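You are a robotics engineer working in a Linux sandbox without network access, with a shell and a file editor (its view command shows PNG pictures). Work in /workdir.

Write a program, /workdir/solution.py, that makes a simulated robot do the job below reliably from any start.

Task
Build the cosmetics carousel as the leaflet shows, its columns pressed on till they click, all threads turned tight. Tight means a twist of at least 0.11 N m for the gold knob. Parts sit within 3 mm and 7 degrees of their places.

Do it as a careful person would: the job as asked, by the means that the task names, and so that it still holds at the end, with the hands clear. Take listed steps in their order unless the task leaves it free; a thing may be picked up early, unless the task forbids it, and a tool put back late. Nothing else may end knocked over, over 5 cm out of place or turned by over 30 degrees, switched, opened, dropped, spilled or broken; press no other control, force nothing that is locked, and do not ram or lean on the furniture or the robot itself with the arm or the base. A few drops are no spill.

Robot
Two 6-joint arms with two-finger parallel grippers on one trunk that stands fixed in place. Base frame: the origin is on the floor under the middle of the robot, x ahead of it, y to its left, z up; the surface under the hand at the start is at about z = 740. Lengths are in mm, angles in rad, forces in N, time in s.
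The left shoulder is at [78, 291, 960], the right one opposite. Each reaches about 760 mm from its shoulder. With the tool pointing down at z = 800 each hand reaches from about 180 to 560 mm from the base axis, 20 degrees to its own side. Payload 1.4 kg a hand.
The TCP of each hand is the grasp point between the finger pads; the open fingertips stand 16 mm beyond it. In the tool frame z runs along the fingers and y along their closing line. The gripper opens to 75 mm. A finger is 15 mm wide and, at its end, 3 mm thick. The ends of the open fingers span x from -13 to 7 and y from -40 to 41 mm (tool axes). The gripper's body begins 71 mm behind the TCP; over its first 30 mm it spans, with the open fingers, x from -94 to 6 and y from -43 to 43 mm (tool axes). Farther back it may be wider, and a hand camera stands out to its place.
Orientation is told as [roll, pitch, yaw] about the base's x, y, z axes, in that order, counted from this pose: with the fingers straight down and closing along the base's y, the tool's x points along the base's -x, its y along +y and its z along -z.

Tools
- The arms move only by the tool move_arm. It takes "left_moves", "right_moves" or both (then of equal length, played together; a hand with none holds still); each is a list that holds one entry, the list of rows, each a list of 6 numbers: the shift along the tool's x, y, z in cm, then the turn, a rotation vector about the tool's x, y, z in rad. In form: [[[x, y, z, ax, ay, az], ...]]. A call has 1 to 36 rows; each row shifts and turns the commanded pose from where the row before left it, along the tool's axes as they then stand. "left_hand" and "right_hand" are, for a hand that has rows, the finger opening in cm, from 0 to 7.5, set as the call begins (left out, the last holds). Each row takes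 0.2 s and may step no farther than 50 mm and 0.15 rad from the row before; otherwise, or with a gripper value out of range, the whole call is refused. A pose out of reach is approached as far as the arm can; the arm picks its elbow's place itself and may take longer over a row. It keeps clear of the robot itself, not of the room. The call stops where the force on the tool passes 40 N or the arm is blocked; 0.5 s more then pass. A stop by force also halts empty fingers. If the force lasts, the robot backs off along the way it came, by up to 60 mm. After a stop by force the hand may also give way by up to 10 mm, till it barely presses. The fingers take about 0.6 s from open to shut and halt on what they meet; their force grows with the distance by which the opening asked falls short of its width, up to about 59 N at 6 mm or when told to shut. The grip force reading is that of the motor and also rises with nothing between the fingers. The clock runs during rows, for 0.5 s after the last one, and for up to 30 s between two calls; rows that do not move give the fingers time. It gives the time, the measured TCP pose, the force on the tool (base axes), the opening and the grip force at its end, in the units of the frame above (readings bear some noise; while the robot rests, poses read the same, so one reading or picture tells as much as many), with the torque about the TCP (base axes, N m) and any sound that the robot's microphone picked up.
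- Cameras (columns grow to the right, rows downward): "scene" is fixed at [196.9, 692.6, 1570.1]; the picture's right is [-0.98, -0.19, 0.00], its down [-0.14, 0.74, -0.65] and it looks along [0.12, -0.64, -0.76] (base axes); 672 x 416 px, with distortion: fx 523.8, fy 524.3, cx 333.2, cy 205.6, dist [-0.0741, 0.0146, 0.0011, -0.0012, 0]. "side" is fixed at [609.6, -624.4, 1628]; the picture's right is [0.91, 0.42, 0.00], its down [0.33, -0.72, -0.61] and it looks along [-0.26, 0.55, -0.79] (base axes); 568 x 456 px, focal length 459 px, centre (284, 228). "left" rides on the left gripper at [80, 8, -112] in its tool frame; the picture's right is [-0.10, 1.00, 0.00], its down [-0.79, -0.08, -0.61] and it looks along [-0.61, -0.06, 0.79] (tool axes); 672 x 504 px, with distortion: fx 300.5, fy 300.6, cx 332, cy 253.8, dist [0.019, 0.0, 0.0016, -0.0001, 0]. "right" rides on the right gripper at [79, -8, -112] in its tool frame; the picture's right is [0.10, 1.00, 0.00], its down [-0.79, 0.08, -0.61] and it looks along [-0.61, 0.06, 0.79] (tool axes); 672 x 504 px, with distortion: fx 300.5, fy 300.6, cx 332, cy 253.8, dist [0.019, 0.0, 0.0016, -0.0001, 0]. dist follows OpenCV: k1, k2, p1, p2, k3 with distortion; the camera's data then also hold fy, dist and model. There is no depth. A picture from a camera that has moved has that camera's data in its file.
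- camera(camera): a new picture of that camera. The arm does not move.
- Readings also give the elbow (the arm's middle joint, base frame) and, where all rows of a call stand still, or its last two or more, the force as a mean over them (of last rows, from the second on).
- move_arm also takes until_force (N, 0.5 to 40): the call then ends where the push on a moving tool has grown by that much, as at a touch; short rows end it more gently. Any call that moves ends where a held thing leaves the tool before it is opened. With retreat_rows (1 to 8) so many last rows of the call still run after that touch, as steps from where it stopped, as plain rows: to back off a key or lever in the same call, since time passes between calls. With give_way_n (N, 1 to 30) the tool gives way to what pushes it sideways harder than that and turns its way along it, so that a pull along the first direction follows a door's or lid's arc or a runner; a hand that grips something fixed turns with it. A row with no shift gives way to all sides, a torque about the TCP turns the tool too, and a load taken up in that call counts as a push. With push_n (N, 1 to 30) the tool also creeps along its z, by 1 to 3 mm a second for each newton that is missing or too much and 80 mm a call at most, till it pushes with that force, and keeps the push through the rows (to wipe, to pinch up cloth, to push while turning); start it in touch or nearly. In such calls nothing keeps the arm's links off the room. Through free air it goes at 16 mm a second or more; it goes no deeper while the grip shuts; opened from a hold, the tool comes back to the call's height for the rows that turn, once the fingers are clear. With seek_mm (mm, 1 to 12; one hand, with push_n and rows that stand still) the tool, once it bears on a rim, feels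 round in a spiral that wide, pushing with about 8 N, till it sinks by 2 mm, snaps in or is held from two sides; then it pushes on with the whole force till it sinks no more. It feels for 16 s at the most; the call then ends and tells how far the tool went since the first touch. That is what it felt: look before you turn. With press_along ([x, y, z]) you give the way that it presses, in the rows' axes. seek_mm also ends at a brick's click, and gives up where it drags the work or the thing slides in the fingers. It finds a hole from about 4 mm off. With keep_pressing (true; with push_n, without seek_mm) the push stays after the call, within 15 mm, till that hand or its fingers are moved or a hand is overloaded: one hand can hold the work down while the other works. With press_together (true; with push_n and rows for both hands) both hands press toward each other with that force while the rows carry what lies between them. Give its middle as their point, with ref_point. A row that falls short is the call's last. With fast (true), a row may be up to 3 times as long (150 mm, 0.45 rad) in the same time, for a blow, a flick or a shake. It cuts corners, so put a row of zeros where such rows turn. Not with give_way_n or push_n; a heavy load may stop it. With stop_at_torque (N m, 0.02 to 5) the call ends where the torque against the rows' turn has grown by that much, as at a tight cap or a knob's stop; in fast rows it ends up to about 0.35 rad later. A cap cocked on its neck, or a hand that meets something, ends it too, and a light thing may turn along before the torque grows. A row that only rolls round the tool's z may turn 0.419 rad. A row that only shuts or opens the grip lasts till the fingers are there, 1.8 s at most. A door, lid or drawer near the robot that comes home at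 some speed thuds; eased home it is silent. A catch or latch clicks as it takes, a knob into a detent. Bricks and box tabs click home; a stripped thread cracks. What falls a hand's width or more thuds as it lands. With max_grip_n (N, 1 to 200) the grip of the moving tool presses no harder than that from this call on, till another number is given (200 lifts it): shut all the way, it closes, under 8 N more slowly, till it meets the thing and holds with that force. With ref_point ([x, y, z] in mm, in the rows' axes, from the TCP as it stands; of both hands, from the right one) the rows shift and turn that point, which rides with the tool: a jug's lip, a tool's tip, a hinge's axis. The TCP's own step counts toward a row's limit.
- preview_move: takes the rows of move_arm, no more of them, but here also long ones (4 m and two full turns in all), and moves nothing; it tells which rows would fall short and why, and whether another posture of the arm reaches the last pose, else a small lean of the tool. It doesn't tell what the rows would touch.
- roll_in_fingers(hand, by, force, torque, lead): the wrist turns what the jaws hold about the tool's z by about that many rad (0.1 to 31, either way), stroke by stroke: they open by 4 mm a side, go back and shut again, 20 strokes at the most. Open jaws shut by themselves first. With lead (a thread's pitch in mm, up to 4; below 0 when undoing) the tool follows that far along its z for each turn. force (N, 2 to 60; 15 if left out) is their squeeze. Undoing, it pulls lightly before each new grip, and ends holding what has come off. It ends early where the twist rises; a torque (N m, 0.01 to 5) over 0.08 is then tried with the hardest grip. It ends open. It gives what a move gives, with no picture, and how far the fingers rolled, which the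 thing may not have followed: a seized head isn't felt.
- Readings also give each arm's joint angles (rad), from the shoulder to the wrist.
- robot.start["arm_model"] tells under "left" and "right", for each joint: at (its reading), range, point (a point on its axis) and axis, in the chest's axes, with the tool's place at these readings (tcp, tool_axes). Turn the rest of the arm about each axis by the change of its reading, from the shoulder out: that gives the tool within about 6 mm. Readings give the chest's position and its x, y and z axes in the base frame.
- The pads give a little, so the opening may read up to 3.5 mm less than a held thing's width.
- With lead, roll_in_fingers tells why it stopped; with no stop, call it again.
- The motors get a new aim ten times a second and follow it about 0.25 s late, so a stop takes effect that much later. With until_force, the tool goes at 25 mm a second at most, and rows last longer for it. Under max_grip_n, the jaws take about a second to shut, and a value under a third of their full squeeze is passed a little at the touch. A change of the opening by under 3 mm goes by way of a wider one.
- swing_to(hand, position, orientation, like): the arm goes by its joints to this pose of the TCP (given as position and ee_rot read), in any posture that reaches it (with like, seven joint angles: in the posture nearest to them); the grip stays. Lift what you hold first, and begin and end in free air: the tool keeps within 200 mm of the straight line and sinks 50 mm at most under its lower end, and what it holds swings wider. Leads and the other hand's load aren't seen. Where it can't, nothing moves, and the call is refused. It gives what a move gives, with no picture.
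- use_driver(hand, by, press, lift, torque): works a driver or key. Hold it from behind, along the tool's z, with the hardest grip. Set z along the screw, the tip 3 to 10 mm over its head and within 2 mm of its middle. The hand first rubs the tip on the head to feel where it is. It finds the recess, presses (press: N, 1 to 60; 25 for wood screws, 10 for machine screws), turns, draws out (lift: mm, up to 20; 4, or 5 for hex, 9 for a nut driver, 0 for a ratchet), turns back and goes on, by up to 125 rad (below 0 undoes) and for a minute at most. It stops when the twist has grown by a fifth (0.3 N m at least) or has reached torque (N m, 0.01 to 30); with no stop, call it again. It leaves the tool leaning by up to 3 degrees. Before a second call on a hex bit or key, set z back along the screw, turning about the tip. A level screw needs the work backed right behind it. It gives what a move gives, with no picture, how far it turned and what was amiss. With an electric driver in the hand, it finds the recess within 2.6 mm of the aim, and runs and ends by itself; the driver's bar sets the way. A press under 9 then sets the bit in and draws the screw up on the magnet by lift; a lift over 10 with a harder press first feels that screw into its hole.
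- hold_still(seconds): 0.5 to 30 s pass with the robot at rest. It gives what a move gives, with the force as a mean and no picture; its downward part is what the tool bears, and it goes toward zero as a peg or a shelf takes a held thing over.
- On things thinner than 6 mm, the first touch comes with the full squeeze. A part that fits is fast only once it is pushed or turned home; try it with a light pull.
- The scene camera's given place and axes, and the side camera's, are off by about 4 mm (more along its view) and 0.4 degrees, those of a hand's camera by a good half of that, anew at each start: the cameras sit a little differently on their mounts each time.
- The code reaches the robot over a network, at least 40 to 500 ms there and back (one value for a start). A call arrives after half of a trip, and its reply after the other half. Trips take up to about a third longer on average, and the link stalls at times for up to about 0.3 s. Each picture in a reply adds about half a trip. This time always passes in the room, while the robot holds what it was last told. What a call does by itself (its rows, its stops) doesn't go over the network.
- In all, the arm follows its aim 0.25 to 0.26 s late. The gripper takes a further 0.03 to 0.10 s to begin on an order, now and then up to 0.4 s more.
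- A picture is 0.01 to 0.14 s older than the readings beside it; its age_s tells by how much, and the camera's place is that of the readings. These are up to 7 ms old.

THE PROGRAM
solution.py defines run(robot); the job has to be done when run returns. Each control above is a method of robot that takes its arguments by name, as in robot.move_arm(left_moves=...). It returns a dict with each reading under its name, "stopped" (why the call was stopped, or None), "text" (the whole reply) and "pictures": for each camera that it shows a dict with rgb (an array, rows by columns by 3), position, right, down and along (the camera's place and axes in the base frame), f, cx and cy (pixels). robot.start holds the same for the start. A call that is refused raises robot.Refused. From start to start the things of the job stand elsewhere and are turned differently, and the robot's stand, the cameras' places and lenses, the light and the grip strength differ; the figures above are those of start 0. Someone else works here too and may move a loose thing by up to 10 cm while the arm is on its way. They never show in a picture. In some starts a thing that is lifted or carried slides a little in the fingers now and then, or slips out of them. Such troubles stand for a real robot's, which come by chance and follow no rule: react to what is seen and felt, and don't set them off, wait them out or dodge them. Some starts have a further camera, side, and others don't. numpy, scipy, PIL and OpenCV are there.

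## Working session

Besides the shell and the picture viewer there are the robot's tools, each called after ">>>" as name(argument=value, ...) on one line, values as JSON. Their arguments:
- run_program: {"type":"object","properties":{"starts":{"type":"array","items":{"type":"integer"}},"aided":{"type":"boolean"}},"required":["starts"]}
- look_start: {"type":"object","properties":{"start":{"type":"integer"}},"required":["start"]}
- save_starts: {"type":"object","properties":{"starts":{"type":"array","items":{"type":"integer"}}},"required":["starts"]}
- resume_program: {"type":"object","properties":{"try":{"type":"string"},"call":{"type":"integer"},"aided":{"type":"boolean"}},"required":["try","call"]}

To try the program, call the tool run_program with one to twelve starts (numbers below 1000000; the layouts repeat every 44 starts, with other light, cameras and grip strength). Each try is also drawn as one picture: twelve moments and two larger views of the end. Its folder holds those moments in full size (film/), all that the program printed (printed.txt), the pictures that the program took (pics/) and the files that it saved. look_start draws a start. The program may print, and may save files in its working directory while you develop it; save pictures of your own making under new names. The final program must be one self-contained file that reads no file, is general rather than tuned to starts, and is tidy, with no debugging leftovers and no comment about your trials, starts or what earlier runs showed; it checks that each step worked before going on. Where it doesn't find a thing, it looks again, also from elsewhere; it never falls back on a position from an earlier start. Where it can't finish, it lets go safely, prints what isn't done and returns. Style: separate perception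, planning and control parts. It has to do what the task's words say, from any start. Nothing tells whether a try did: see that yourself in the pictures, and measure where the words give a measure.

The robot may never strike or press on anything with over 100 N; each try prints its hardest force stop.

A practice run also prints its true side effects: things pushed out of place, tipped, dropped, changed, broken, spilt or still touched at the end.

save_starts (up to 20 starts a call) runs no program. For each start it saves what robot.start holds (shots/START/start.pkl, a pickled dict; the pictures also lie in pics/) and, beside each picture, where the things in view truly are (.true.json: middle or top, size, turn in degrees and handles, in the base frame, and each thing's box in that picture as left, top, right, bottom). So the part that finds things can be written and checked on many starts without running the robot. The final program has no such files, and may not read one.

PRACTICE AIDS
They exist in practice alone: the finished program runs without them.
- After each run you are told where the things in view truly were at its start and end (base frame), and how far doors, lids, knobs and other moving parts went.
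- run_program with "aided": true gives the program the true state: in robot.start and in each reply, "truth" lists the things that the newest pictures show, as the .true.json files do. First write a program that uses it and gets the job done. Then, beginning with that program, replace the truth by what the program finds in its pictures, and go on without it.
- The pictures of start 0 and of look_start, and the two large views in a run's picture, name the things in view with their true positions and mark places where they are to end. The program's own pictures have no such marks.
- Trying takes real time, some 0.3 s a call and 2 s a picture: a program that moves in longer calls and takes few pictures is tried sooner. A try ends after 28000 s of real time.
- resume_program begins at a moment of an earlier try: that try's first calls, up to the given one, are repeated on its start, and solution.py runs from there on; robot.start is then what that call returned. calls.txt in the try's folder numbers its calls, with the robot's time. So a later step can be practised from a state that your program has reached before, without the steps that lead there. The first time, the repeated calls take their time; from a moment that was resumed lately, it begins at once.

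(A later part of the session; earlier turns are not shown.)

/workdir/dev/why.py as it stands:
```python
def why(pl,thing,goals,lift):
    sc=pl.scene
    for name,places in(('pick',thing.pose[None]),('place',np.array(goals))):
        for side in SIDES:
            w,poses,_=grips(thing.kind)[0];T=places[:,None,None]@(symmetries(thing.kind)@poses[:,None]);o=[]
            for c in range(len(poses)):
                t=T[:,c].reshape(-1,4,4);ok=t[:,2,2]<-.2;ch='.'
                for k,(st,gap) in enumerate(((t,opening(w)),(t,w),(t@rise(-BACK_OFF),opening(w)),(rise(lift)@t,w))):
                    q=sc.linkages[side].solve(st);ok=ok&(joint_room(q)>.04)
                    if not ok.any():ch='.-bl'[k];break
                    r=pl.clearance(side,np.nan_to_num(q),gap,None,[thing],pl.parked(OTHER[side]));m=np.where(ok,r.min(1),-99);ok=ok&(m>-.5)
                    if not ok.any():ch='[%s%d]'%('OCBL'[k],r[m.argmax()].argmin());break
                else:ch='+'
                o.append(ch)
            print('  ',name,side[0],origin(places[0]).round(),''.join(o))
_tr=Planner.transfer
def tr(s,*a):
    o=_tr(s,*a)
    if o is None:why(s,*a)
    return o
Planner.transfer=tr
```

```bash
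cd /workdir; cat dev/src/c_parts.py; cat dev/ed.py; cat dev/hooks.py
```

```text
# ======================================================================================
# The parts' model
# ======================================================================================

TABLE_TOP = 740.0
MAT_TOP = TABLE_TOP + 8


class Shape:
    """A rigid body as samples of its edges, for seeing it, and as solids, for keeping clear of it.

    An edge sample holds its point, its direction, the normals of the two faces that meet there,
    its weight, and whether the first face is always the brighter side.
    """

    def __init__(self, colour=None):
        self.colour = colour
        self.edges = np.zeros((0, 14))
        self.boxes, self.tubes = [], []

    def line(self, start, end, face, other_face, count, weight=1.0, bright=False, copies=1):
        """Adds a straight edge, and copies of it spread evenly round the z axis."""
        start, end = np.array(start, float), np.array(end, float)
        points = start + np.outer((np.arange(count) + 1) / (count + 1), end - start)
        vectors = unit(np.array([end - start, face, other_face], float))
        for pose in turn(Z, np.arange(copies) * 2 * np.pi / copies):
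            rest = np.r_[placed(pose, vectors).ravel(), weight / count, bright]
            self.edges = np.r_[self.edges, np.c_[placed(pose, points), np.tile(rest, (count, 1))]]
        return self

    def turned(self, profile, sides, weight=1.0, bright=False):
        """Adds the edges of a square or round body. Its profile of (radius, height) points runs
        with the material on the left."""
        points = np.insert(np.array(profile, float), 1, 0, axis=1)
        faces = unit(np.cross([0, 1, 0], np.diff(points, axis=0)))
        to_corner = np.outer(points[:, 0] * np.tan(np.pi / sides), [0, 1, 0])
        count, share = (5, 1.0) if sides == 4 else (1, 6 / sides)
        for i in range(1, len(faces)):
            if np.cross(faces[i], faces[i - 1])[1] > 0:
                upper, lower = sorted(faces[i - 1:i + 1], key=lambda face: -face[2])
                self.line(points[i] - to_corner[i], points[i] + to_corner[i], upper, lower, count,
                          weight * share * (1 if upper[2] > 0.1 else 0.5),
                          bright and upper[2] > 0.9, sides)
        corners = points + to_corner
        for i, face in enumerate(faces):
            height = points[i + 1, 2] - points[i, 2]
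            if height > 7:
                beside = placed(turn(Z, 2 * np.pi / sides), [face])[0]
                self.line(corners[i], corners[i + 1], face, beside, int(2 + height / 7),
                          weight * min(1.5, height / 20), copies=sides)
        return self

    def box(self, half_x, half_y, low, high, at=(0, 0)):
        self.boxes.append(np.array([[*at, (low + high) / 2], [half_x, half_y, (high - low) / 2]]))
        return self

    def tube(self, inner, outer, low, high):
        self.tubes.append((inner, outer, low, high))
        return self

    def join(self, other, pose):
        """Adds another shape that stands about square to this one; if it is round, on the same axis."""
        vectors = other.edges[:, 3:12].reshape(-1, 3) @ pose[:3, :3].T
        edges = np.c_[placed(pose, other.edges[:, :3]), vectors.reshape(-1, 9), other.edges[:, 12:]]
        self.edges = np.r_[self.edges, edges]
        self.boxes += [np.array([placed(pose, [centre])[0], np.abs(pose[:3, :3]).round() @ half])
                       for centre, half in other.boxes]
        self.tubes += [(inner, outer, low + pose[2, 3], high + pose[2, 3])
                       for inner, outer, low, high in other.tubes]
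        return self

    def hulls(self, inset=0.0):
        """The corner points of each solid."""
        signs = np.transpose(grid([-1, 1], [-1, 1], [-1, 1]))
        hulls = [centre + signs * np.maximum(half - inset, 0) for centre, half in self.boxes]
        for _, outer, low, high in self.tubes:
            angle, z = grid(np.arange(12) * np.pi / 6, [low + inset, high - inset])
            hulls.append(np.c_[(outer - inset) * np.cos(angle), (outer - inset) * np.sin(angle), z])
        return hulls

    def done(self):
        self.corners = np.vstack(self.hulls())
        self.centre = (self.corners.min(axis=0) + self.corners.max(axis=0)) / 2
        self.size = norm(self.corners - self.centre).max()
        self.inside = np.vstack([hull.mean(axis=0) + scale * (hull - hull.mean(axis=0))
                                 for hull in self.hulls(1.5) for scale in (1, 0.6)])
        return self

    def distance(self, points):
        """How far points lie from the body; negative inside it."""
        beyond = [np.abs(points - centre) - half for centre, half in self.boxes]
        radius, z = norm(points[..., :2]), points[..., 2]
        for inner, outer, low, high in self.tubes:
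            beyond.append(np.stack([np.maximum(radius - outer, (inner or -outer) - radius),
                                    np.maximum(z - high, low - z)], axis=-1))
        return np.min([norm(np.maximum(b, 0)) + np.minimum(b.max(axis=-1), 0) for b in beyond], axis=0)

    def hides(self, eye, points, skin=0.4):
        """Which of the points the body hides from the eye."""
        ray = eye - points
        ray[np.abs(ray) < 1e-9] = 1e-9
        hidden = np.zeros(len(points), bool)
        for centre, half in self.boxes:
            a, b = (centre - half + skin - points) / ray, (centre + half - skin - points) / ray
            hidden |= (np.maximum(np.minimum(a, b).max(axis=1), 0)
                       < np.minimum(np.maximum(a, b).min(axis=1), 1))
        nearest = -np.sum(points[:, :2] * ray[:, :2], axis=1) / np.sum(ray[:, :2] ** 2, axis=1)
        for inner, outer, low, high in self.tubes:
            a, b = (low + skin - points[:, 2]) / ray[:, 2], (high - skin - points[:, 2]) / ray[:, 2]
            enter, leave = np.maximum(np.minimum(a, b), 0), np.minimum(np.maximum(a, b), 1)
            first, last, least = (norm(points[:, :2] + t[:, None] * ray[:, :2])
                                  for t in (enter, leave, np.clip(nearest, enter, leave)))
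            hidden |= (enter < leave) & (least < outer - skin) & (np.maximum(first, last) > inner + skin)
        return hidden


def foot_shape():
    shape = Shape("grey").turned([(0, 0), (71.85, 0), (71.85, 10.1), (70.15, 11.8), (0, 11.8)], 64)
    shape.turned([(7.9, 16), (7.9, 34.2), (6.1, 36), (0, 36)], 20, weight=0.5)
    return shape.tube(0, 70.2, 0, 11.8).tube(0, 30, 11.8, 16).tube(0, 6.9, 16, 35).done()


def ring_shape():
    shape = Shape("black").turned([(9.3, 0), (29, 0), (29, 7.5), (28.5, 8), (9.3, 8)], 48)
    shape.turned([(29, 8), (9.4, 8), (9.4, 0)], 20, weight=0.4)
    return shape.tube(9.8, 28.5, 0, 8).done()


def add_peg(shape, low):
    shape.turned([(7, low), (7, low + 12), (5, low + 14), (0, low + 14)], 4,
                 weight=0.3 if shape.colour == "white" else 0.7)
    return shape.box(6.6, 6.6, low, low + 12.6)


def tray_shape(radius, grooves):
    inner = radius - 2.85
    shape = Shape("white").turned([(radius, 0.7), (radius, 14.9), (inner, 14.9), (inner, 3)], 64, bright=True)
    shape.turned([(0, 0.7), (radius - 0.2, 0.7), (radius - 0.2, 2)], 64, weight=0.4)
    shape.tube(0, radius - 0.2, 0, 3).tube(inner, radius - 0.2, 0, 14.9)
    shape.turned([(12, 14 if grooves else 3), (12, 18.9), (0, 18.9)], 4, bright=True).box(12, 12, 3, 19)
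    if grooves:
        shape.box(inner - 1, 5.4, 3, 14.7).box(5.4, inner - 1, 3, 14.7)
        for side in (1, -1):
            for y, facing, weight in ((5.5 * side, side, 0.7), (2.6 * side, -side, 0.2)):
                shape.line([14, y, 14.7], [radius - 5, y, 14.7], UP, [0, facing, 0], 6, weight,
                           bright=True, copies=4)
    return add_peg(shape, 19).done()


def plate_shape():
    shape = Shape("pink").turned([(52.1, 0.6), (52.1, 4.45), (0, 4.45)], 56).tube(0, 52, 0, 4.4)
    shape.turned([(0, 0.6), (51.9, 0.6), (51.9, 2)], 56, weight=0.5)
    shape.turned([(12, 4.45), (12, 19), (0, 19)], 4, weight=0.5).box(12, 12, 4, 19)
    shape.turned([(2.9, 19), (2.9, 30.3), (2.2, 31), (0, 31)], 16, weight=0.4).tube(0, 2.6, 19, 30.6)
    hole = Shape().turned([(9, 4.45), (7.7, 4.45), (7.7, 0)], 10, weight=0.3)
    for pose in turn(Z, (np.arange(8) + 0.5) * np.pi / 4):
        shape.join(hole, pose @ shift([36, 0, 0]))
    return shape.done()


def column_shape(height):
    shape = Shape("bamboo").turned([(0, 0), (10.9, 0), (10.9, height), (0, height)], 4)
    shape.turned([(7.5, 5), (7.5, 0), (10.9, 0)], 4, weight=0.6)
    return add_peg(shape.box(11, 11, 0, height), height).done()


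def knob_shape():
    head = [(10.3 + 3.1 * np.cos(a), 14.4 + 3.7 * np.sin(a)) for a in np.linspace(-QUARTER, 0, 4)]
    head += [(10.3 + 3.1 * np.cos(a), 22.8 + 2.1 * np.sin(a)) for a in np.linspace(0, QUARTER, 4)]
    shape = Shape("gold").turned([(7.5, 10.7), *head, (0, 24.9)], 40)
    shape.turned([(3.5, 0), (7.5, 0), (7.5, 10.7)], 24, weight=0.8)
    shape.line([3.4, -1, 0], [3.4, 1, 0], -UP, [-1, 0, 0], 1, 0.3, bright=True, copies=16)
    return shape.tube(0, 7.5, 0, 10.7).tube(0, 12.2, 12.2, 24).done()


def divider_shape(half_length, height):
    flat, side_height = half_length - 10, height - 10
    shape = Shape("pink").box(half_length, 2, 0, height - 7).box(half_length - 7, 2, side_height, height)
    shape.line([-flat, 2, height], [flat, 2, height], UP, [0, 1, 0], 14, 1.5, copies=2)
    shape.line([-half_length, 2, 0], [half_length, 2, 0], -UP, [0, 1, 0], 12, copies=2)
    shape.line([half_length, -2, 0], [half_length, 2, 0], -UP, [1, 0, 0], 2, 0.7, copies=2)
    for y in (2, -2):
        shape.line([half_length, y, 0], [half_length, y, side_height], [1, 0, 0], [0, y, 0], 6, copies=2)
        for pose in shift([flat, y, side_height]) @ turn(Y, [0.3, 0.8, 1.3]):
            shape.line(*placed(pose, [[-1, 0, 10], [1, 0, 10]]), pose[:3, 2], [0, y, 0], 1, 0.2, copies=2)
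    return shape.done()


def rack_shape(half_width):
    shape = Shape("pink bamboo").box(half_width, 64, 0, 14.2)
    for z, face, weight in ((14.2, UP, 1.5), (0, -UP, 0.5)):
        shape.line([half_width, -64, z], [half_width, 64, z], face, [1, 0, 0], 12, weight, copies=2)
        shape.line([-half_width, 64, z], [half_width, 64, z], face, [0, 1, 0], 8, weight, copies=2)
    return shape.done()


def fingers_shape(gap):
    """The outline of the two fingers as the hand's camera sees it, in the tool's axes."""
    shape = Shape("black").box(0.1, 0.1, 0, 0.1)
    ends = np.array([[(6.21, 1.77, 9.97), (6.26, 5.79, -12.94)], [(6.49, 7.15, -17.93), (6.59, 21.94, -53.6)],
                     [(5.62, 0.5, 12.14), (5.62, 1.5, 12.14)], [(-9.05, -0.98, 8.66), (-44.8, 0.81, -33.8)],
                     [(0.93, -0.84, 12.3), (-7.03, -0.72, 11.71)]]) + [0, gap / 2, 0]
    for side in (1, -1):
        lower, upper, tip, back, sole = ends * [1, side, 1]
        shape.line(*lower, [1, 0, 0], [0, side, 0.6], 10, 2).line(*upper, [1, 0, 0], [0, side, 0.6], 12, 2)
        shape.line(*tip, [1, 0, 0], UP, 1)
        if gap > 30:
            shape.line(*back, [0, -side, 0], [-0.8, 0, 0.6], 12, 2).line(*sole, [0, -side, 0], UP, 3)
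    return shape.done()


def resting(yaws, tips=(0,), rolls=(0,)):
    """Turns in which a part may be found."""
    yaw, tip, roll = grid(np.radians(yaws), np.radians(tips), np.radians(rolls))
    return turn(Z, yaw) @ turn(Y, tip) @ turn(Z, roll)


def lowest(shape, pose):
    return placed(pose, shape.corners)[..., 2].min(axis=-1)


def grounded(shape, turns):
    """Poses with these turns in which the shape's middle is over the origin and its lowest point at z = 0."""
    poses = turns @ shift(-shape.centre)
    return rise(-lowest(shape, poses)) @ poses


@dataclass(eq=False)
class Kind:
    """What is known of a kind of part beforehand."""
    name: str
    shape: Shape
    rests: np.ndarray  # turns in which it may be found
    blob: tuple  # from above: a height at which it fills a disc, that disc's radius, a radius beyond it
    hold: tuple  # at what height the fingers take it, how wide it is there, and its weight
    period: float = QUARTER  # the turn about its z that leaves it the same; 0 if it is round


AROUND = range(0, 360, 15)
COLUMN_RESTS = np.r_[resting(range(0, 90, 22), (0, 180)), resting(AROUND, (60, 80, 90, 100, 120))]
DIVIDER_RESTS = np.r_[resting(range(0, 180, 15)), resting(AROUND, (45, 70, 90), (90,))]
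TRAY_RESTS = resting(range(0, 90, 18))
KNOB_RESTS = np.r_[resting([0], (0, 180)), resting(AROUND[::2], (65, 90, 120, 150))]
RACK_RESTS = resting(range(0, 180, 10))

FOOT = Kind("foot", foot_shape(), resting([0]), (12, 66, 80), (28, 16, 2), 0)
RING = Kind("glide ring", ring_shape(), resting([0]), (6, 26, 36), (10.5, 58, 0.2), 0)
LARGE_TRAY = Kind("large tray", tray_shape(90, True), TRAY_RESTS, (10, 85, 98), (31, 14, 1.1))
MEDIUM_TRAY = Kind("medium tray", tray_shape(70, True), TRAY_RESTS, (10, 65, 78), (31, 14, 0.7))
SMALL_TRAY = Kind("small tray", tray_shape(52, False), TRAY_RESTS, (10, 48, 60), (31, 14, 0.4))
PLATE = Kind("brush plate", plate_shape(), resting(range(0, 90, 15)), (4, 49, 58), (16.5, 24, 0.4))
LONG_COLUMN = Kind("long column", column_shape(65), COLUMN_RESTS, (9, 9, 45), (55, 22, 0.2))
SHORT_COLUMN = Kind("short column", column_shape(35), COLUMN_RESTS, (9, 9, 35), (30, 22, 0.1))
KNOB = Kind("gold knob", knob_shape(), KNOB_RESTS, (12, 8, 28), (19, 27, 0.2), 0)
TALL_DIVIDER = Kind("tall divider", divider_shape(36.5, 57.7), DIVIDER_RESTS, (4, 24, 55), (45, 4, 0.2), np.pi)
LOW_DIVIDER = Kind("low divider", divider_shape(26.5, 33.7), DIVIDER_RESTS, (4, 14, 40), (25, 4, 0.1), np.pi)
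TALL_RACK = Kind("rack of the tall dividers", rack_shape(42.6), RACK_RESTS, (20, 50, 95), (), np.pi)
LOW_RACK = Kind("rack of the low dividers", rack_shape(32.6), RACK_RESTS, (16, 45, 85), (), np.pi)
DIVIDERS, COLUMNS = (TALL_DIVIDER, LOW_DIVIDER), (LONG_COLUMN, SHORT_COLUMN)
ASIDE = (RING, *DIVIDERS)  # parts that the next one is not fitted to

PLATFORM = Shape().box(165, 435, 775, 860, at=(-2, 0)).done()
for mount_y in (300, -300):
    PLATFORM.box(48, 48, 860, 1000, at=(60, mount_y))


def sub(f,a,b,n=1):
    p='/workdir/dev/src/'+f if '/' not in f else f
    s=open(p).read()
    assert s.count(a)>=1,(f,a[:60],'missing')
    assert n==0 or s.count(a)==n,(f,a[:60],s.count(a))
    open(p,'w').write(s.replace(a,b))
def cut(f,a,b,new):
    p='/workdir/dev/src/'+f if '/' not in f else f
    s=open(p).read();i=s.index(a);j=s.index(b,i+1) if b else len(s)
    open(p,'w').write(s[:i]+new+s[j:])
P,C,PL,CT,J,A='d_perception.py','c_parts.py','e_planning.py','f_control.py','g_job.py','b_arm.py'

# ---- development hooks ----
import pickle, sys, time, traceback
np.set_printoptions(precision=2, suppress=True, linewidth=190)
LOG = []; T0 = time.time(); CAP = 10500
class Spy:
    def __init__(s, r): s.r = r; s.start = r.start; s.Refused = r.Refused; s.n = 0; s.clock = 0; s.truth = r.start.get('truth'); s.note('start', {}, r.start)
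    def note(s, name, kw, out):
        o = {k: v for k, v in out.items() if k not in ('pictures', 'arm_model') and (k != 'text' or name != 'move_arm')}
        o['pictures'] = {c: {k: v for k, v in p.items() if k != 'rgb'} for c, p in (out.get('pictures') or {}).items()}
        s.clock = out.get('clock', s.clock); s.truth = out.get('truth') or s.truth
        LOG.append(dict(n=s.n, call=name, wall=time.time() - T0, kw={k: v for k, v in kw.items() if 'moves' not in k}, out=o))
    def __getattr__(s, name):
        def f(**kw):
            if time.time() - T0 > CAP: raise TimeoutError
            out = getattr(s.r, name)(**kw); s.n += 1; s.note(name, kw, out); return out
        return f
def _wrap(cls, name, after):
    old = getattr(cls, name)
    def new(self, *a, **k):
        out = old(self, *a, **k); after(self, out, *a, **k); return out
    setattr(cls, name, new)
_wrap(Arm, 'play', lambda s, o, *a, **k: LOG[-1].update(side=s.side, q=s.q.copy(), aim=s.aim.copy(), aims=np.array(a[0])))
_wrap(Arm, 'follow', lambda s, o, *a, **k: LOG[-1].update(follow=1, trim=s.friction_trim.copy(), slack=s.slack.copy()))
_wrap(Arm, 'picture', lambda s, o: LOG[-1].update(side=s.side, q=s.q.copy(), aim=s.aim.copy(), slack=s.slack.copy(), gap=s.gap))

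def _ab(t): return ''.join(w[0] for w in t.kind.name.split()) + str((t.state.start - 84) // 6)
def _say(*a): _OUT.write(f'{SPY.n} {SPY.clock:.0f}s ' + ' '.join(str(x) for x in a) + '\n'); _OUT.flush()
_OUT = open('trace.txt', 'w')
_wrap(Scene, 'track', lambda s, o, v, t, *a, **k: setattr(t, '_fit', (o.support, o.shown, o.spread)))
def _state(sc):
    return dict(things=[(t.pose, t.holder, t.base and sc.things.index(t.base), t.seat, t.seen, t.misses) for t in sc.things], err={k: (l.mount, l.errors) for k, l in sc.linkages.items()},
                mat=sc.mat and (sc.mat[0].boxes[0], sc.mat[1]), arms={k: {n: getattr(a, n) for n in ('q', 'aim', 'slack', 'gap', 'load', 'friction_trim', 'pulse_trim')} for k, a in sc.arms.items()})
BASE_ = [None]
_wrap(Job, "next_joint", lambda s, o: BASE_.__setitem__(0, o and o.base))
def _looked(s, o, side):
    LOG[-1].update(state=_state(s.scene), cov=s.scene.covariance.astype(np.float32))
    _say('  look', side[0], ' '.join(f"{_ab(t)}{'*' if t.holder else ''}{'' if t.seen else '!'}:{t._fit[0]*100:.0f}/{t._fit[1]*100:.0f}" for t in s.scene.things if t.pose is not None and (t.holder or t.misses or t is BASE_[0])))
_wrap(Hands, 'look', _looked)
_KNOWN = ('stops so far', 'left_', 'right_', 'left joints allow', 'right joints allow', 'clock', 'stopped', 'text', 'pictures', 'truth', 'chest', 'arm_model')
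def _read(s, o, r):
    s.force = np.array(r[s.side + '_ft_force']); s.torque = np.array(r[s.side + '_wrist_torque'])
    x = {k: v for k, v in r.items() if not k.startswith(_KNOWN)}
    if x or r.get('stopped'): _say('  REPLY', x, r.get('stopped'))
_wrap(Arm, 'read', _read)
_wrap(Planner, 'last_turns', lambda s, o, *a: _say('  turns', (o[[1, 3, 4, 5]] * 1e3).round(1)))
_wrap(Hands, 'short_of', lambda s, o, t, *a: _say('  short', round(o, 1), s.arms[t.holder].force))
_wrap(Arm, 'press', lambda s, o, q, f: _say('  press', round(norm(f)), s.force))
_wrap(Arm, 'grip', lambda s, o, *a, **k: _say('  grip', a, s.gap))
_wrap(Scene, 'follow_slide', lambda s, o, v, t: _say('SLIDE', t.seen))
_la = Hands.watch
def _lac(s, t):
    p = t.pose; _la(s, t); _say('ACROSS', t.seen, twist_between(p, t.pose) * [1, 1, 1, 57, 57, 57])
Hands.watch = _lac
_lo = Arm.lower
def _low(s, a, tol):
    g = s.q[1] + a; n = SPY.n; _lo(s, a, tol); _say('  low', *[round((g - e['q'][1]) / tol * 1.2, 1) for e in LOG[n + 1:]])
Arm.lower = _low
_wrap(Belief, 'spin', lambda s, o, t, a: _say('SPIN', round(a * 57)))
_wrap(Arm, 'stroke', lambda s, o, *a: _say('TOR', round(o * 100)))
_wrap(Hands, 'turn_knob', lambda s, o, side, k, *a: _say('KNOB', round(s.screwed, 1), '!' * (not k.seen), origin(inverse(k.base.pose) @ k.pose) - [0, 0, KNOB_SEAT]))
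_clasp = Hands.clasp
def _cl(s, t, o, *a):
    _say('TRANSFER', _ab(t), origin(t.pose).round(), o.side[0], o.width, 'tilt', round(np.degrees(np.pi - lean_of(t.pose @ o.grip))), f'skew{o.skew}' * bool(o.skew), 'incl', round(57 * (t.pose @ o.grip)[2, 1]), '' if o.stopover is None else f'via {o.stopover[2, :3].round(1)}'); return _clasp(s, t, o, *a)
Hands.clasp = _cl
_wrap(Trouble, '__init__', lambda s, o, *a: _say('TROUBLE', *a))
_wrap(Scene, 'search', lambda s, o, ts, v, *a: len(ts) == 1 and _say('SEARCH', _ab(ts[0]), None if ts[0].lost else (origin(ts[0].pose).round(), ts[0].pose[2, :3].round(2))))
def _ck(tag):
    pickle.dump(dict(_state(JOB.scene), cov=JOB.scene.covariance), open(f'ck{SPY.n}.pkl', 'wb')); _say('CHECKPOINT', tag)
def _pushed(s, o, side, t):
    _say('OK', twist_between(np.eye(4), inverse(t.base.pose @ t.seat) @ t.pose) * [1, 1, 1, 57, 57, 57]); _ck(_ab(t))
_wrap(Hands, 'check_seat', _pushed)
_wrap(Hands, 'survey', lambda s, o: _ck('survey lost: ' + ' '.join(_ab(t) for t in s.scene.things if t.lost)))
_wrap(Job, '__init__', lambda s, o, r: globals().update(JOB=s))
_un = Job.undone
def _und(s):
    if not isinstance(sys.exc_info()[1], (Trouble, TimeoutError)): traceback.print_exc()
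    return _un(s)
Job.undone = _und
_run = run
def run(robot):
    global SPY
    t0 = time.time(); SPY = Spy(robot)
    try: _run(SPY)
    except TimeoutError: print('CAPPED')
    except Exception: traceback.print_exc()
    pickle.dump(LOG, open('log.pkl', 'wb')); print('real', round(time.time() - t0), 'cpu', round(time.process_time()), 'sim', round(SPY.clock))
```

```bash
cd /workdir; cat dev/sh.py dev/mock.py dev/tg.py dev/fd.py; ls; ls runs 2>/dev/null | tail -20
```

```text
# sh.py RUN n[,crop cx,cy,half] ... : logged looks with the belief drawn over them
exec(open('/workdir/dev/off.py').read())
def restore(L,e):
    job=Job.__new__(Job);oi=Hands.__init__
    def init(s,r):s.arms={k:Arm(r,k,[]) for k in SIDES};s.scene=Scene(s.arms,r.start['pictures']);s.planner=Planner(s.scene);s.views={}
    Hands.__init__=init;job.__init__(types.SimpleNamespace(start=L[0]['out'],Refused=OSError));Hands.__init__=oi
    sc=job.scene;st=e['state']
    for t,(p,h,b,seat,seen,m) in zip(sc.things,st['things']):t.pose,t.holder,t.base,t.seat,t.seen,t.misses=p,h,None if b is None else sc.things[b],seat,seen,m
    for k,(m,er) in st['err'].items():sc.linkages[k]=Linkage(k,m,er);vars(sc.arms[k]).update(st['arms'][k]);sc.postures[k]=sc.arms[k].q
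    sc.covariance=e['cov'].astype(float);b,T=st['mat'];sc.mat=(Shape().box(*b[1][:2],0,MAT_TOP).done(),T)
    return job
if __name__=='__main__' and sys.argv[0].endswith('sh.py'):
  ims=[];raw=False;cols=3;W=448
  for a in sys.argv[1:]:
    if '_' in a:run=a;L=load(run);continue
    if a=='raw':raw=not raw;continue
    if a=='big':cols=2;W=672;continue
    v=list(map(int,a.split(',')));e=[e for e in L if 'state' in e and e['n']>=v[0]][0];sc=restore(L,e).scene
    view=sc.view(e['side'],pic(run,e,e['side']));k=max(1,round(W/2/v[3])) if len(v)>1 else 1
    im=draw(view,[] if raw else sc.bodies(),k,False)
    if len(v)>1:x,y,h=v[1:];im=im[max(0,int(k*(y-h*.56))):int(k*(y+h*.56)),max(0,k*(x-h)):k*(x+h)]
    else:im=im[:376]
    im=cv2.resize(im,(W,int(W*.56)),interpolation=cv2.INTER_AREA);cv2.putText(im,f"{run[9:]}:{e['n']}",(3,12),0,.45,(255,0,255));ims.append(im)
  sheet(ims,min(cols,len(ims)))
exec(open('/workdir/dev/off.py').read())
import traceback
class Fake:
    class Refused(Exception):pass
    def __init__(s,st):
        s.start=st;a={k:Arm(s,k,[]) for k in SIDES};s.q={k:a[k].q for k in a};s.T={k:a[k].nominal.tool(a[k].q) for k in a};s.gap={k:75 for k in a};s.t=0;s.n=0;s.width=0;s.np=0
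    def out(s):
        o=dict(stopped=None,clock=s.t,heard="snap")
        for k,q in s.q.items():
            T=Linkage(k).tool(q);g=-SIDES[k];o[k+'_position']=origin(T);o[k+'_ee_rot']=Rotation.from_matrix((T@inverse(pointing(0,0)))[:3,:3]).as_euler('xyz')
            o[k+'_joint angles']=[g*q[0],q[1],0,q[2],q[3],g*q[4]+QUARTER,g*q[5]];o[k+'_finger_gap']=s.gap[k];o[k+'_ft_force']=[0,0,0];o[k+'_wrist_torque']=[0,0,.2]
        return o
    def move_arm(s,**kw):
        s.n+=1
        for k in SIDES:
            if k+'_hand' in kw:s.gap[k]=kw[k+'_hand']*10 or s.width
            for r in kw.get(k+'_moves',[[]])[0]:
                assert norm(np.array(r[:3]))<=5 and norm(np.array(r[3:]))<=.15,r
                s.T[k]=s.T[k]@twisted(np.eye(4),np.array(r)*np.repeat([10,1],3));a=Linkage(k).solve(s.T[k]);s.t+=.2
                if joint_room(a)<0:print('   aim beyond limits',k,a);continue
                arm=JOB.hands.arms[k];a=a-arm.bearing(a,arm.load*UP);f=arm.friction(a,np.ones(6))
                if not s.frozen:s.q[k]=np.clip(s.q[k],a-f,a+f)
        s.t+=.8;return s.out()
    frozen=False
def look(s,side):
    R.np+=1;s.views[side]=s.views.get(side) or s.scene.view(side,R.start['pictures'][side])
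    for t in s.scene.things:t.seen=t.pose is not None;t.misses=0
    return s.views[side]
Hands.look=look
def survey(s):
    sc=s.scene;sc.mat=MAT
    for t,p in zip([t for t in sc.things if not t.base],POSES):
        if p is not None:sc.put(t,p,np.ones(6)*.01)
    for k in SIDES:s.arms[k].follow([([s.planner.parked(k)],.8)]);s.look(k)
Hands.survey=survey
_t=Hands.clasp
def take(s,t,tr,*a):
    R.width=tr.width-1;OUT.append('@'*(t in s.scene.stack(JOB.foot))+''.join(w[0] for w in t.kind.name.split())+tr.side[0].upper()+'%.0f'%np.degrees(np.pi-lean_of(t.pose@tr.grip))+('>' if tr.stopover is not None else ''));return _t(s,t,tr,*a)
Hands.clasp=take
def sw(s,hand,**k):s.T[hand]=Linkage(hand).tool(s.q[hand]);s.t+=1;s.n+=1;return s.out()
Fake.swing_to=sw
_p=Arm.press
def press(s,*a):R.frozen=True;_p(s,*a)
Arm.press=press
_r=Arm.relax
def relax(s):_r(s);R.frozen=False
Arm.relax=relax
_k=Hands.turn_knob
def tk(s,side,k,*a):k.pose=k.base.pose@rise(KNOB_SEAT);return _k(s,side,k,*a)
Hands.turn_knob=tk
_j=Job.__init__
def ji(s,r):_j(s,r);globals()['JOB']=s
Job.__init__=ji
exec(open('/workdir/dev/why.py').read())
for s in map(int,sys.argv[1:]):
    R=Fake(pickle.load(open(f'/workdir/shots/{s}/start.pkl','rb')));S=pickle.load(open(f'/workdir/dev/sur/{s}.sur','rb'));POSES=S['poses'];MAT=(Shape().box(*S['half'][:2],0,748).done(),S['mat']);OUT=[];t0=time.time()
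    try:run(R)
    except Trouble as e:OUT.append(str(e))
    except Exception:traceback.print_exc()
    print(s,round(time.time()-t0),'cpu',round(R.t),'s',R.n,R.np,' '.join(OUT))
    import resource;print('rss',resource.getrusage(0).ru_maxrss//1024)
exec(open('/workdir/dev/off.py').read())
run=sys.argv[1];a,b=map(int,sys.argv[2:4]);L=load(run)
for e in L[a:b]:
    o=e['out']
    if 'left_position' not in o:continue
    f=lambda k,d=1,m=1:' '.join(f'{m*x:.{d}f}' for x in o[k])
    print(e['n'],e['call'][:2],e.get('side',' ')[0],*[f"|{f(s+'_position')} y{o[s+'_ee_rot'][2]:.2f} F {f(s+'_ft_force')} T {f(s+'_wrist_torque',0,100)}" for s in SIDES],o.get('heard') or '')
# fd.py RUN[:n,n]... : replays the searches for lost things
import sys;_a=sys.argv[:];sys.argv=['x']
exec(open('/workdir/dev/sh.py').read())
import re
_d=detect
def detect(*a,**k):
    global FIT
    FIT=_d(*a,**k);return FIT
for arg in _a[1:]:
    run,_,only=arg.partition(':');L=load(run);lines=open(f'/workdir/runs/{run}/trace.txt').read().split('\n');looks=[]
    for l in lines:
        w=l.split()
        if len(w)<3:continue
        if w[2]=='look':looks.append(int(w[0]))
        elif w[2]=='SEARCH':
            if only and w[0] not in only.split(','):continue
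            E=[e for e in L if e['n'] in looks[-5:] and 'state' in e];V=[restore(L,e).scene.view(e['side'],pic(run,e,e['side'])) for e in E]
            job=restore(L,E[-1]);sc=job.scene;t=sc.things[int(re.sub(r'\D','',w[3]))];t0=time.time();was=None if t.pose is None else origin(t.pose).round()
            j=job.next_joint()
            if run.startswith('022') and t.kind in DIVIDERS:j=Joint(t.kind,groove_seats(49.6),11.7,.7,30,sc.things[1])
            f=sc.search([t],V,V[-1].eye+(lambda d:d*(748-V[-1].eye[2])/d[2])(V[-1].pose[:3,:3]@[0,-.25,1]))
            print(run[4:],w[0],w[3],len(V),'was',was,'->',(origin(t.pose).round(),t.pose[2,:3].round(1),'sup %.2f shown %.2f nv %d'%(FIT.support,FIT.shown,len(FIT.seen))) if f else None,'%.0fs'%(time.time()-t0),flush=True)
        elif w[2]=='TROUBLE' or w[2]=='CHECKPOINT':looks=[]
dev
pics
runs
shots
solution.py
start0
trace.txt
022_start26431
022_start26433
022_start26435
022_start26436
022_start26440
022_start26442
022_start26443
022_start26466
023_start22014
023_start22021
023_start22022
023_start22024
023_start22027
023_start22030
023_start22032
023_start22033
023_start22038
023_start22039
023_start22040
023_start22043
```

```bash
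cd /workdir/runs; grep -n -B14 -A6 "does not sit" 023_start22038/trace.txt | head -80 | cut -c1-190; echo ======; tail -22 023_start22030/trace.txt | cut -c1-190
```

```text
315-473 1101s   turns [ 5.  -1.2  0.4  2. ]
316-474 1104s   low 0.5
317-476 1106s   look r mt2!:72/30 ld13*:75/40
318-477 1106s   look l mt2:75/57 ld13*!:0/0
319-477 1106s   short 0.7 [-0.2  0.5  0.1]
320-477 1106s   short 0.7 [-0.2  0.5  0.1]
321-478 1110s   press 4 [ 2.7 -1.5  3.3]
322-480 1113s   grip (17.1,) 17.1
323-482 1116s   look r mt2!:57/28
324-483 1116s   look l mt2:77/68
325-486 1124s   look r mt2!:29/28
326-487 1124s   look l mt2:62/30
327-490 1132s   look r mt2!:27/28
328-491 1132s   look l mt2!:73/33
329:491 1132s TROUBLE the low divider does not sit in its place
330-493 1141s TRANSFER ld13 [597. -47. 857.] l 4 tilt 52  incl 4 
331-496 1146s   look l mt2:73/71
332-499 1152s   look l mt2:66/24
333-499 1152s TROUBLE the low divider is not where it was
334-504 1167s   look r mt2!:85/30 ld13!:0/0
335-507 1175s   look r mt2:87/49 ld13!:0/0
======
704 1454s   look r 
704 1454s KNOB 38.2  [-0.24  0.18  0.38]
705 1455s   grip (61.7,) 61.8
707 1458s   look r 
708 1460s   grip (31.4,) 31.3
710 1462s   look l 
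713 1474s TRANSFER gk19 [ 391. -139.  991.] r 27 tilt 27  incl -2 
716 1478s   look r 
717 1481s   turns [ 2.3 -0.6  2.   4.7]
718 1482s   grip (0, 200) 26.1
719 1484s   press 8 [1.3 0.2 7.7]
721 1486s   grip (44.1,) 44.2
723 1489s   look r 
728 1502s   look l 
733 1514s   look r 
736 1518s   look r 
739 1523s   look r 
739 1523s OK [ 0.21  2.69  0.45 -0.26  0.09 -3.36]
739 1523s CHECKPOINT td6
742 1528s   look r 
745 1533s   look r 
745 1533s TROUBLE the tall divider does not sit in its place
```

```bash
cd /workdir/runs; grep -h TROUBLE 023_*/trace.txt | cut -d' ' -f4- | sort | uniq -c | sort -rn; for d in 023_*; do echo $d $(tail -1 $d/printed.txt); done
```

```text
     10 no hand can bring the low divider to its place
      8 no hand can bring the short column to its place
      5 the short column is out of reach
      5 the gold knob is not where it was
      3 the right arm stopped: out of reach
      2 the glide ring is not where it was
      2 the fingers did not close on the medium tray
      1 the tall divider does not sit in its place
      1 the tall divider does not go in
      1 the short column is not in its place
      1 the right arm stopped: stopped in row 16 (right hand): the held thing left the tool; the commanded pose is now the measured one
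      1 the medium tray is not where it was
      1 the low divider is not where it was
      1 the low divider is not in its place
      1 the low divider does not sit in its place
      1 the large tray has slipped
      1 the gold knob is out of reach
      1 the fingers did not close on the gold knob
      1 the fingers did not close on the glide ring
      1 the brush plate is not where it was
023_start22014 real 5848 cpu 94 sim 1658
023_start22021 real 6411 cpu 100 sim 1739
023_start22022 real 6497 cpu 126 sim 1796
023_start22024 real 6234 cpu 194 sim 1752
023_start22027 real 6042 cpu 90 sim 1607
023_start22030 real 5681 cpu 89 sim 1538
023_start22032 real 5793 cpu 99 sim 1545
023_start22033 real 5634 cpu 86 sim 1567
023_start22038 real 3486 cpu 186 sim 1422
023_start22039 real 4087 cpu 272 sim 1491
023_start22040 real 5897 cpu 87 sim 1602
023_start22043 real 5600 cpu 96 sim 1510
```

```bash
cd /workdir; cat dev/src/b_arm.py; cat dev/off.py; python dev/sh.py big 023_start22024 578 587 raw 578 587; sed -n '/^57[0-9] /,/^660 /p' runs/023_start22024/trace.txt | cut -c1-150 | head -70
```

```text
# ======================================================================================
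# The arms' model
# ======================================================================================

SIDES = {"left": 1, "right": -1}
OTHER = {"left": "right", "right": "left"}
JOINT_LOW = np.array([-2.0, -1.2, 0.34, -1.535, -1.535, -2.059])
JOINT_HIGH = np.array([2.0, 2.05, 2.9, 1.535, 1.535, 2.059])
ELBOW_OFFSET = 60.0
PAD = np.array([-0.5, 0, 9.5])  # the point between the fingertips that takes hold, in the tool's axes
MID_PAD = np.array([-2, 0, 5])  # the same for a thing that may roll between the fingers
STIFFNESS = np.array([80.0, 80.0, 80.0, 10.0, 10.0, 10.0])  # N m per rad

# The ways in which a real arm differs from its readings, and how large these tend to be.
BASE, ZERO, LINK, TOOL, SAG, PLAY, MOUNT, DRIFT = (
    slice(a, b) for a, b in itertools.pairwise([0, 6, 12, 15, 18, 24, 30, 36, 42]))
ERROR_MEAN = np.r_[0, 0, 0, 0, -0.014, 0, np.zeros(12), np.array([0, 0.8, 0.7, 6, 5.5, 0]) / 1e3,
                   np.array([1.2, 0.8, 0.8, 1.3, 1.2, 0.8]) / 1e3, np.zeros(12)]
ERROR_SPREAD = np.r_[11, 4, 4, 0.004, 0.007, 0, np.array([10, 10, 14, 40, 25, 50]) / 1e3,
                     1.2, 1.2, 1.2, 2, 2, 3, np.array([0, 0.4, 0.4, 2, 3, 0]) / 1e3,
                     np.full(6, 0.8e-3), 2, 2, 3, np.full(3, 0.005),
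                     np.array([1, 0.8, 0.8, 1.5, 1.5, 1.5]) / 1e3]

# Balls that enclose the robot: (x, z, radius) along a finger, and (x, y, z, radius) on each link.
FINGER_BALLS = np.array([(4.5, 13.8, 3), (-5.5, 13.8, 3), (4, 7, 3), (-11, 7, 3), (3.5, -2, 3.5), (-7, -2, 3.5),
                         (-17, -2, 3.5), (2, -16, 4.5), (-13, -16, 4.5), (-27, -16, 4.5), (-2, -38, 8),
                         (-21, -38, 8), (-39, -38, 8), (-54, -42, 8), (-5, -60, 12), (-30, -60, 12),
                         (-54, -60, 12), (-74, -62, 12)])
LINK_BALLS = {
    1: [(0, 0, z, 45) for z in (160, 212, 264)],
    2: [(-ELBOW_OFFSET, 0, z, 40) for z in range(0, 246, 49)],
    3: [(0, 0, 74, 40), (-62, 0, 74, 40)],
    6: [(x, y, -86, 17) for x in (-9, -32, -56, -79) for y in (-28, 0, 28)]
       + [(-87, y, -78, 9) for y in (-36, -14, 14, 36)] + [(-1, y, -78, 9) for y in (-36, 36)]
       + [(-44, 0, -122, 36), (50, 0, -120, 12), (85, 8, -119, 21), (85, -8, -119, 21)],
}
PALM = np.transpose(grid([-94, -44, 6], [-33, 33], [-45]))  # the robot keeps these points off its own body


def gravity_load(q):
    """The torque that the arm's own weight puts on each joint, in N m."""
    fore = q[..., 1] + q[..., 2]
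    pitch = fore + q[..., 3]
    load = np.zeros(np.shape(q))
    load[..., 4] = 0.65 * np.cos(pitch) * np.sin(q[..., 4])
    load[..., 3] = (1.06 + 0.65 * np.cos(q[..., 4])) * np.sin(pitch)
    load[..., 2] = load[..., 3] + 5.04 * np.sin(fore) - 1.23 * np.cos(fore)
    load[..., 1] = load[..., 2] + 8.54 * np.sin(q[..., 1])
    return load


def joint_room(q):
    """How far the joints stay from their limits; negative beyond them or out of reach."""
    return np.nan_to_num(np.minimum(q - JOINT_LOW, JOINT_HIGH - q).min(axis=-1), nan=-1.0)


class Linkage:
    """Where an arm's links are for given joint readings. Without errors: as the robot reads it."""

    def __init__(self, side, mount=np.eye(4), errors=np.zeros(len(ERROR_MEAN))):
        self.side, self.mount, self.errors = side, mount, errors
        self.base = twisted(shift([60, 300 * SIDES[side], 960]), errors[BASE])
        self.upper, self.fore, self.wrist = np.array([264, 245, 74.3]) + errors[LINK]
        self.hand = np.array([44, 0, 166]) + errors[TOOL]

    def corrected(self, change):
        return Linkage(self.side, self.mount, self.errors + change)

    def bend(self, q):
        return self.errors[ZERO] + self.errors[DRIFT] + self.errors[SAG] * gravity_load(q)

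    def frames(self, q, slack=0.0):
        """The poses of the six links and the tool. slack tells which way each gear last drove."""
        q = np.moveaxis(q + self.bend(q) - self.errors[PLAY] * slack, -1, 0)
        steps = [self.base @ turn(Z, q[0]), shift([20, 0, 0]) @ turn(Y, q[1]),
                 rise(self.upper) @ turn(Y, q[2]),
                 shift([-ELBOW_OFFSET, 0, self.fore]) @ turn(Y, q[3]),
                 rise(self.wrist) @ turn(X, q[4]), turn(Z, q[5]), shift(self.hand)]
        return list(itertools.accumulate(steps, np.matmul))

    def tool(self, q, slack=0.0):
        return self.frames(q, slack)[-1]

    def camera(self, q, slack=0.0):
        return self.tool(q, slack) @ twisted(self.mount, self.errors[MOUNT])

    def jacobian(self, q, point):
        """The twist of the tool about a point for a turn of each joint."""
        columns = []
        for frame, axis in zip(self.frames(q), (Z, Y, Y, Y, X, Z)):
            columns.append(np.r_[np.cross(frame[:3, axis], point - origin(frame)), frame[:3, axis]])
        return np.transpose(columns)

    def solve(self, pose):
        """The joint readings at which the tool has this pose; NaN where it is out of reach."""
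        wrist = inverse(self.base) @ pose @ shift(-self.hand)
        x, y, z = np.moveaxis(origin(wrist), -1, 0)
        azimuth = np.arctan2(y, x)
        m = turn(Z, -azimuth) @ wrist
        pitch = np.arctan2(m[..., 0, 2], m[..., 2, 2]) % (2 * np.pi)
        out, up = np.hypot(x, y) - 20 - self.wrist * np.sin(pitch), z - self.wrist * np.cos(pitch)
        fore = np.hypot(ELBOW_OFFSET, self.fore)
        cosine = (out ** 2 + up ** 2 - self.upper ** 2 - fore ** 2) / (2 * self.upper * fore)
        fold = np.arccos(np.where(np.abs(cosine) <= 1, cosine, np.nan))
        shoulder = np.arctan2(out, up) - np.arctan2(fore * np.sin(fold), self.upper + fore * cosine)
        elbow = fold + np.arctan2(ELBOW_OFFSET, self.fore)
        q = np.stack([azimuth, shoulder, elbow, pitch - shoulder - elbow,
                      -np.arcsin(np.clip(m[..., 1, 2], -1, 1)),
                      np.arctan2(m[..., 1, 0], m[..., 1, 1])], axis=-1)
        return q - self.bend(q - self.bend(q))


def robot_balls(linkage, q, gap, load=None):
    """The centres and radii of balls round an arm and what it holds."""
    x, z, radius = FINGER_BALLS.T
    hand = [np.c_[x, side * (gap / 2 + radius), z, radius] for side in (1, -1)]
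    if load:
        points = placed(load.pose, np.r_[load.shape.corners, load.shape.inside][::2])
        hand.append(np.c_[points, np.full(len(points), 0.15 * load.shape.size)])
    balls = [(link, np.array(b, float)) for link, b in [*LINK_BALLS.items(), (6, np.vstack(hand))]]
    frames = linkage.frames(q)
    return (np.concatenate([placed(frames[link], b[:, :3]) for link, b in balls], axis=-2),
            np.concatenate([b[:, 3] for _, b in balls]))


import sys,os,warnings;warnings.simplefilter("ignore");os.environ["OMP_NUM_THREADS"]=os.environ["OPENBLAS_NUM_THREADS"]="1";sys.path.insert(0,'/workdir/dev')
src=''.join(open(f'/workdir/dev/src/{f}').read() for f in sorted(os.listdir('/workdir/dev/src')) if f.endswith('.py'))
open('/tmp/sol_%d.py'%os.getpid(),'w').write(src);exec(compile(src,'/tmp/sol_%d.py'%os.getpid(),'exec'))
import pickle,glob,time,types
from PIL import Image
np.set_printoptions(precision=2,suppress=True,linewidth=190)
def load(run):
    L=pickle.load(open(f'/workdir/runs/{run}/log.pkl','rb'))
    F=sorted([f for f in glob.glob(f'/workdir/runs/{run}/pics/*.png') if '/000_' not in f],key=lambda f:int(os.path.basename(f).split('_')[0]))
    C=[e for e in L if e['call']=='camera']
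    for e,f in zip(C,F[-len(C):]):e['file']=f
    return L
def pic(run,e,side):
    return dict(e['out']['pictures'][side],rgb=np.array(Image.open(e.get('file',f"/workdir/runs/{run}/pics/000_{side}.png")).convert('RGB')))
def draw(view,bodies,sc=2,mask=True):
    im=cv2.resize((255*(view.rgb/255)**.7*((.7+.3*view.beside_robot[...,None]) if mask else 1)).astype(np.uint8),None,fx=sc,fy=sc,interpolation=cv2.INTER_CUBIC)
    for i,(sh,T) in enumerate(bodies):
        if len(sh.edges):
            e=view.visible_edges(sh,T,bodies[:i]+bodies[i+1:])[0]
            for u in view.project(placed(T,e[:,:3])): cv2.circle(im,tuple(np.round(((u+.5)*sc-.5)*16).astype(int)),10,(255,255,0) if sh.colour not in('gold','bamboo') else (0,255,255),-1,cv2.LINE_AA,4)
    return im
def sheet(ims,cols,out='/workdir/dev/m.png'):
    ims=list(ims)+[np.zeros_like(ims[0])]*(-len(ims)%cols)
    Image.fromarray(np.vstack([np.hstack(ims[i:i+cols]) for i in range(0,len(ims),cols)])).save(out)
TN={'foot':'carousel foot','large tray':'large round tray','medium tray':'medium round tray','small tray':'small round tray','long column':'long bamboo column','short column':'short bamboo column'}
def err(t,truth,pose=None):
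    pose=t.pose if pose is None else pose
    c=placed(pose,[t.shape.centre])[0];n=t.kind.name
    if 'rack' in n: C=[np.mean([x['centre'] for x in truth if x['name']==n[8:-1]],0)-[0,0,2]]
    else: C=[np.array(x['centre']) for x in truth if x['name']==TN.get(n,n)]
    return min([c-x for x in C],key=norm) if C else c*np.nan
570 984s   short 0.6 [-0.4 -1.1  1.2]
570 984s   short 0.6 [-0.4 -1.1  1.2]
571 986s   press 8 [0.7 1.4 8.4]
573 988s   grip (41.2,) 41.1
575 991s   look r sc18:82/27
575 991s OK [ 0.58  0.48  0.57  0.3  -0.85  0.36]
575 991s CHECKPOINT bp3
575 991s TRANSFER gk19 [716. -99. 738.] r 27 tilt 51  incl 0 
578 998s   look r bp3!:0/0 gk19!:38/100
578 998s TROUBLE the gold knob is not where it was
581 1003s   look r bp3:89/84
584 1011s   look r bp3!:81/18
584 1011s TRANSFER gk19 [ 716. -100.  740.] r 27 tilt 53  incl 0 
587 1022s   look r bp3!:0/0 gk19!:37/100
587 1022s TROUBLE the gold knob is not where it was
590 1026s   look r bp3:95/82
593 1035s   look r mt2!:60/49 bp3!:76/18
593 1035s SEARCH gk19 (array([716., -99., 740.]), array([ 0., -0.,  1.]))
596 1043s   look r bp3!:71/5
596 1043s SEARCH gk19 (array([721., -97., 739.]), array([0.3 , 0.12, 0.94]))
596 1043s TRANSFER gk19 [721. -97. 739.] r 27 tilt 52  incl -7 via [0. 0. 1.]
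599 1064s   look r bp3!:0/0
599 1064s TROUBLE the gold knob is out of reach
599 1064s TRANSFER gk19 [721. -95. 738.] r 27 tilt 54  incl 8 
602 1086s   look r bp3!:0/0 gk19!:39/100
602 1086s TROUBLE the gold knob is not where it was
605 1092s   look r mt2!:50/56 bp3:93/86
608 1100s   look r bp3!:87/16
608 1100s SEARCH gk19 (array([721., -95., 738.]), array([0.21, 0.13, 0.97]))
611 1108s   look r bp3!:73/5
611 1108s SEARCH gk19 (array([729., -87., 744.]), array([-0.79,  0.23,  0.57]))
611 1108s TRANSFER gk19 [729. -87. 744.] r 27 tilt 52  incl -1 via [0. 0. 1.]
614 1127s   look r bp3!:0/0 gk19!:37/100
614 1127s TROUBLE the gold knob is not where it was
617 1131s   look r bp3:79/100 gk19!:47/100
620 1140s   look r bp3:79/21 gk19!:41/24
620 1140s SEARCH gk19 None
623 1148s   look r bp3!:0/0
623 1148s SEARCH gk19 (array([717., -98., 740.]), array([0., 0., 1.]))
623 1148s TRANSFER gk19 [717. -98. 740.] r 27 tilt 53  incl 0 
626 1169s   look r bp3!:0/0 gk19!:57/100
626 1169s TROUBLE the gold knob is not where it was
629 1174s   look r bp3:90/79
632 1182s   look r bp3!:82/18 st14!:44/100
632 1182s TRANSFER gk19 [716. -99. 740.] r 27 tilt 53  incl 0 
636 1213s   look r bp3!:0/0 st14!:0/0
637 1218s   turns [ 4.7 -2.8 -8.4 -0.3]
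641 1223s   grip (0, 200) 26.0
643 1226s   look r bp3!:0/0 st14!:0/0 gk19*:70/78
646 1235s   look r bp3:83/100 gk19*:73/76
646 1235s   turns [ 7.9 -0.5  7.1  8.4]
649 1239s   turns [ 8.  -2.1  1.4  6.9]
650 1239s   look r bp3:82/100 gk19*:73/77
650 1239s   turns [ 7.9 -1.   1.7  6.2]
651 1240s   turns [ 7.9 -0.5 -4.5  1.3]
652 1240s   look r bp3:84/100 gk19*:72/76
652 1240s   turns [ 7.7 -0.5 -1.7  2.6]
653 1242s   turns [ 7.6 -0.2 -3.3  2. ]
654 1242s   look r bp3:83/100 gk19*:73/76
654 1242s   turns [ 7.5 -0.2 -1.8  2.4]
656 1244s   turns [ 7.4 -0.2  4.2  3.5]
657 1244s   look r bp3:83/100 gk19*:73/75
657 1244s   turns [7.3 0.1 3.8 2.3]
661 1250s   look r bp3:86/100 gk19*:73/77
661 1250s   turns [15.6 -2.4  2.2 -0.3]
664 1254s   turns [15.2 -2.3  0.4 -0.9]
665 1257s   low 1.1
667 1260s   press 4 [-0.2  0.   3.9]
669 1262s   look r bp3:88/95 gk19*:68/76
669 1262s   short 0.3 [-0.3 -0.8  0. ]
```

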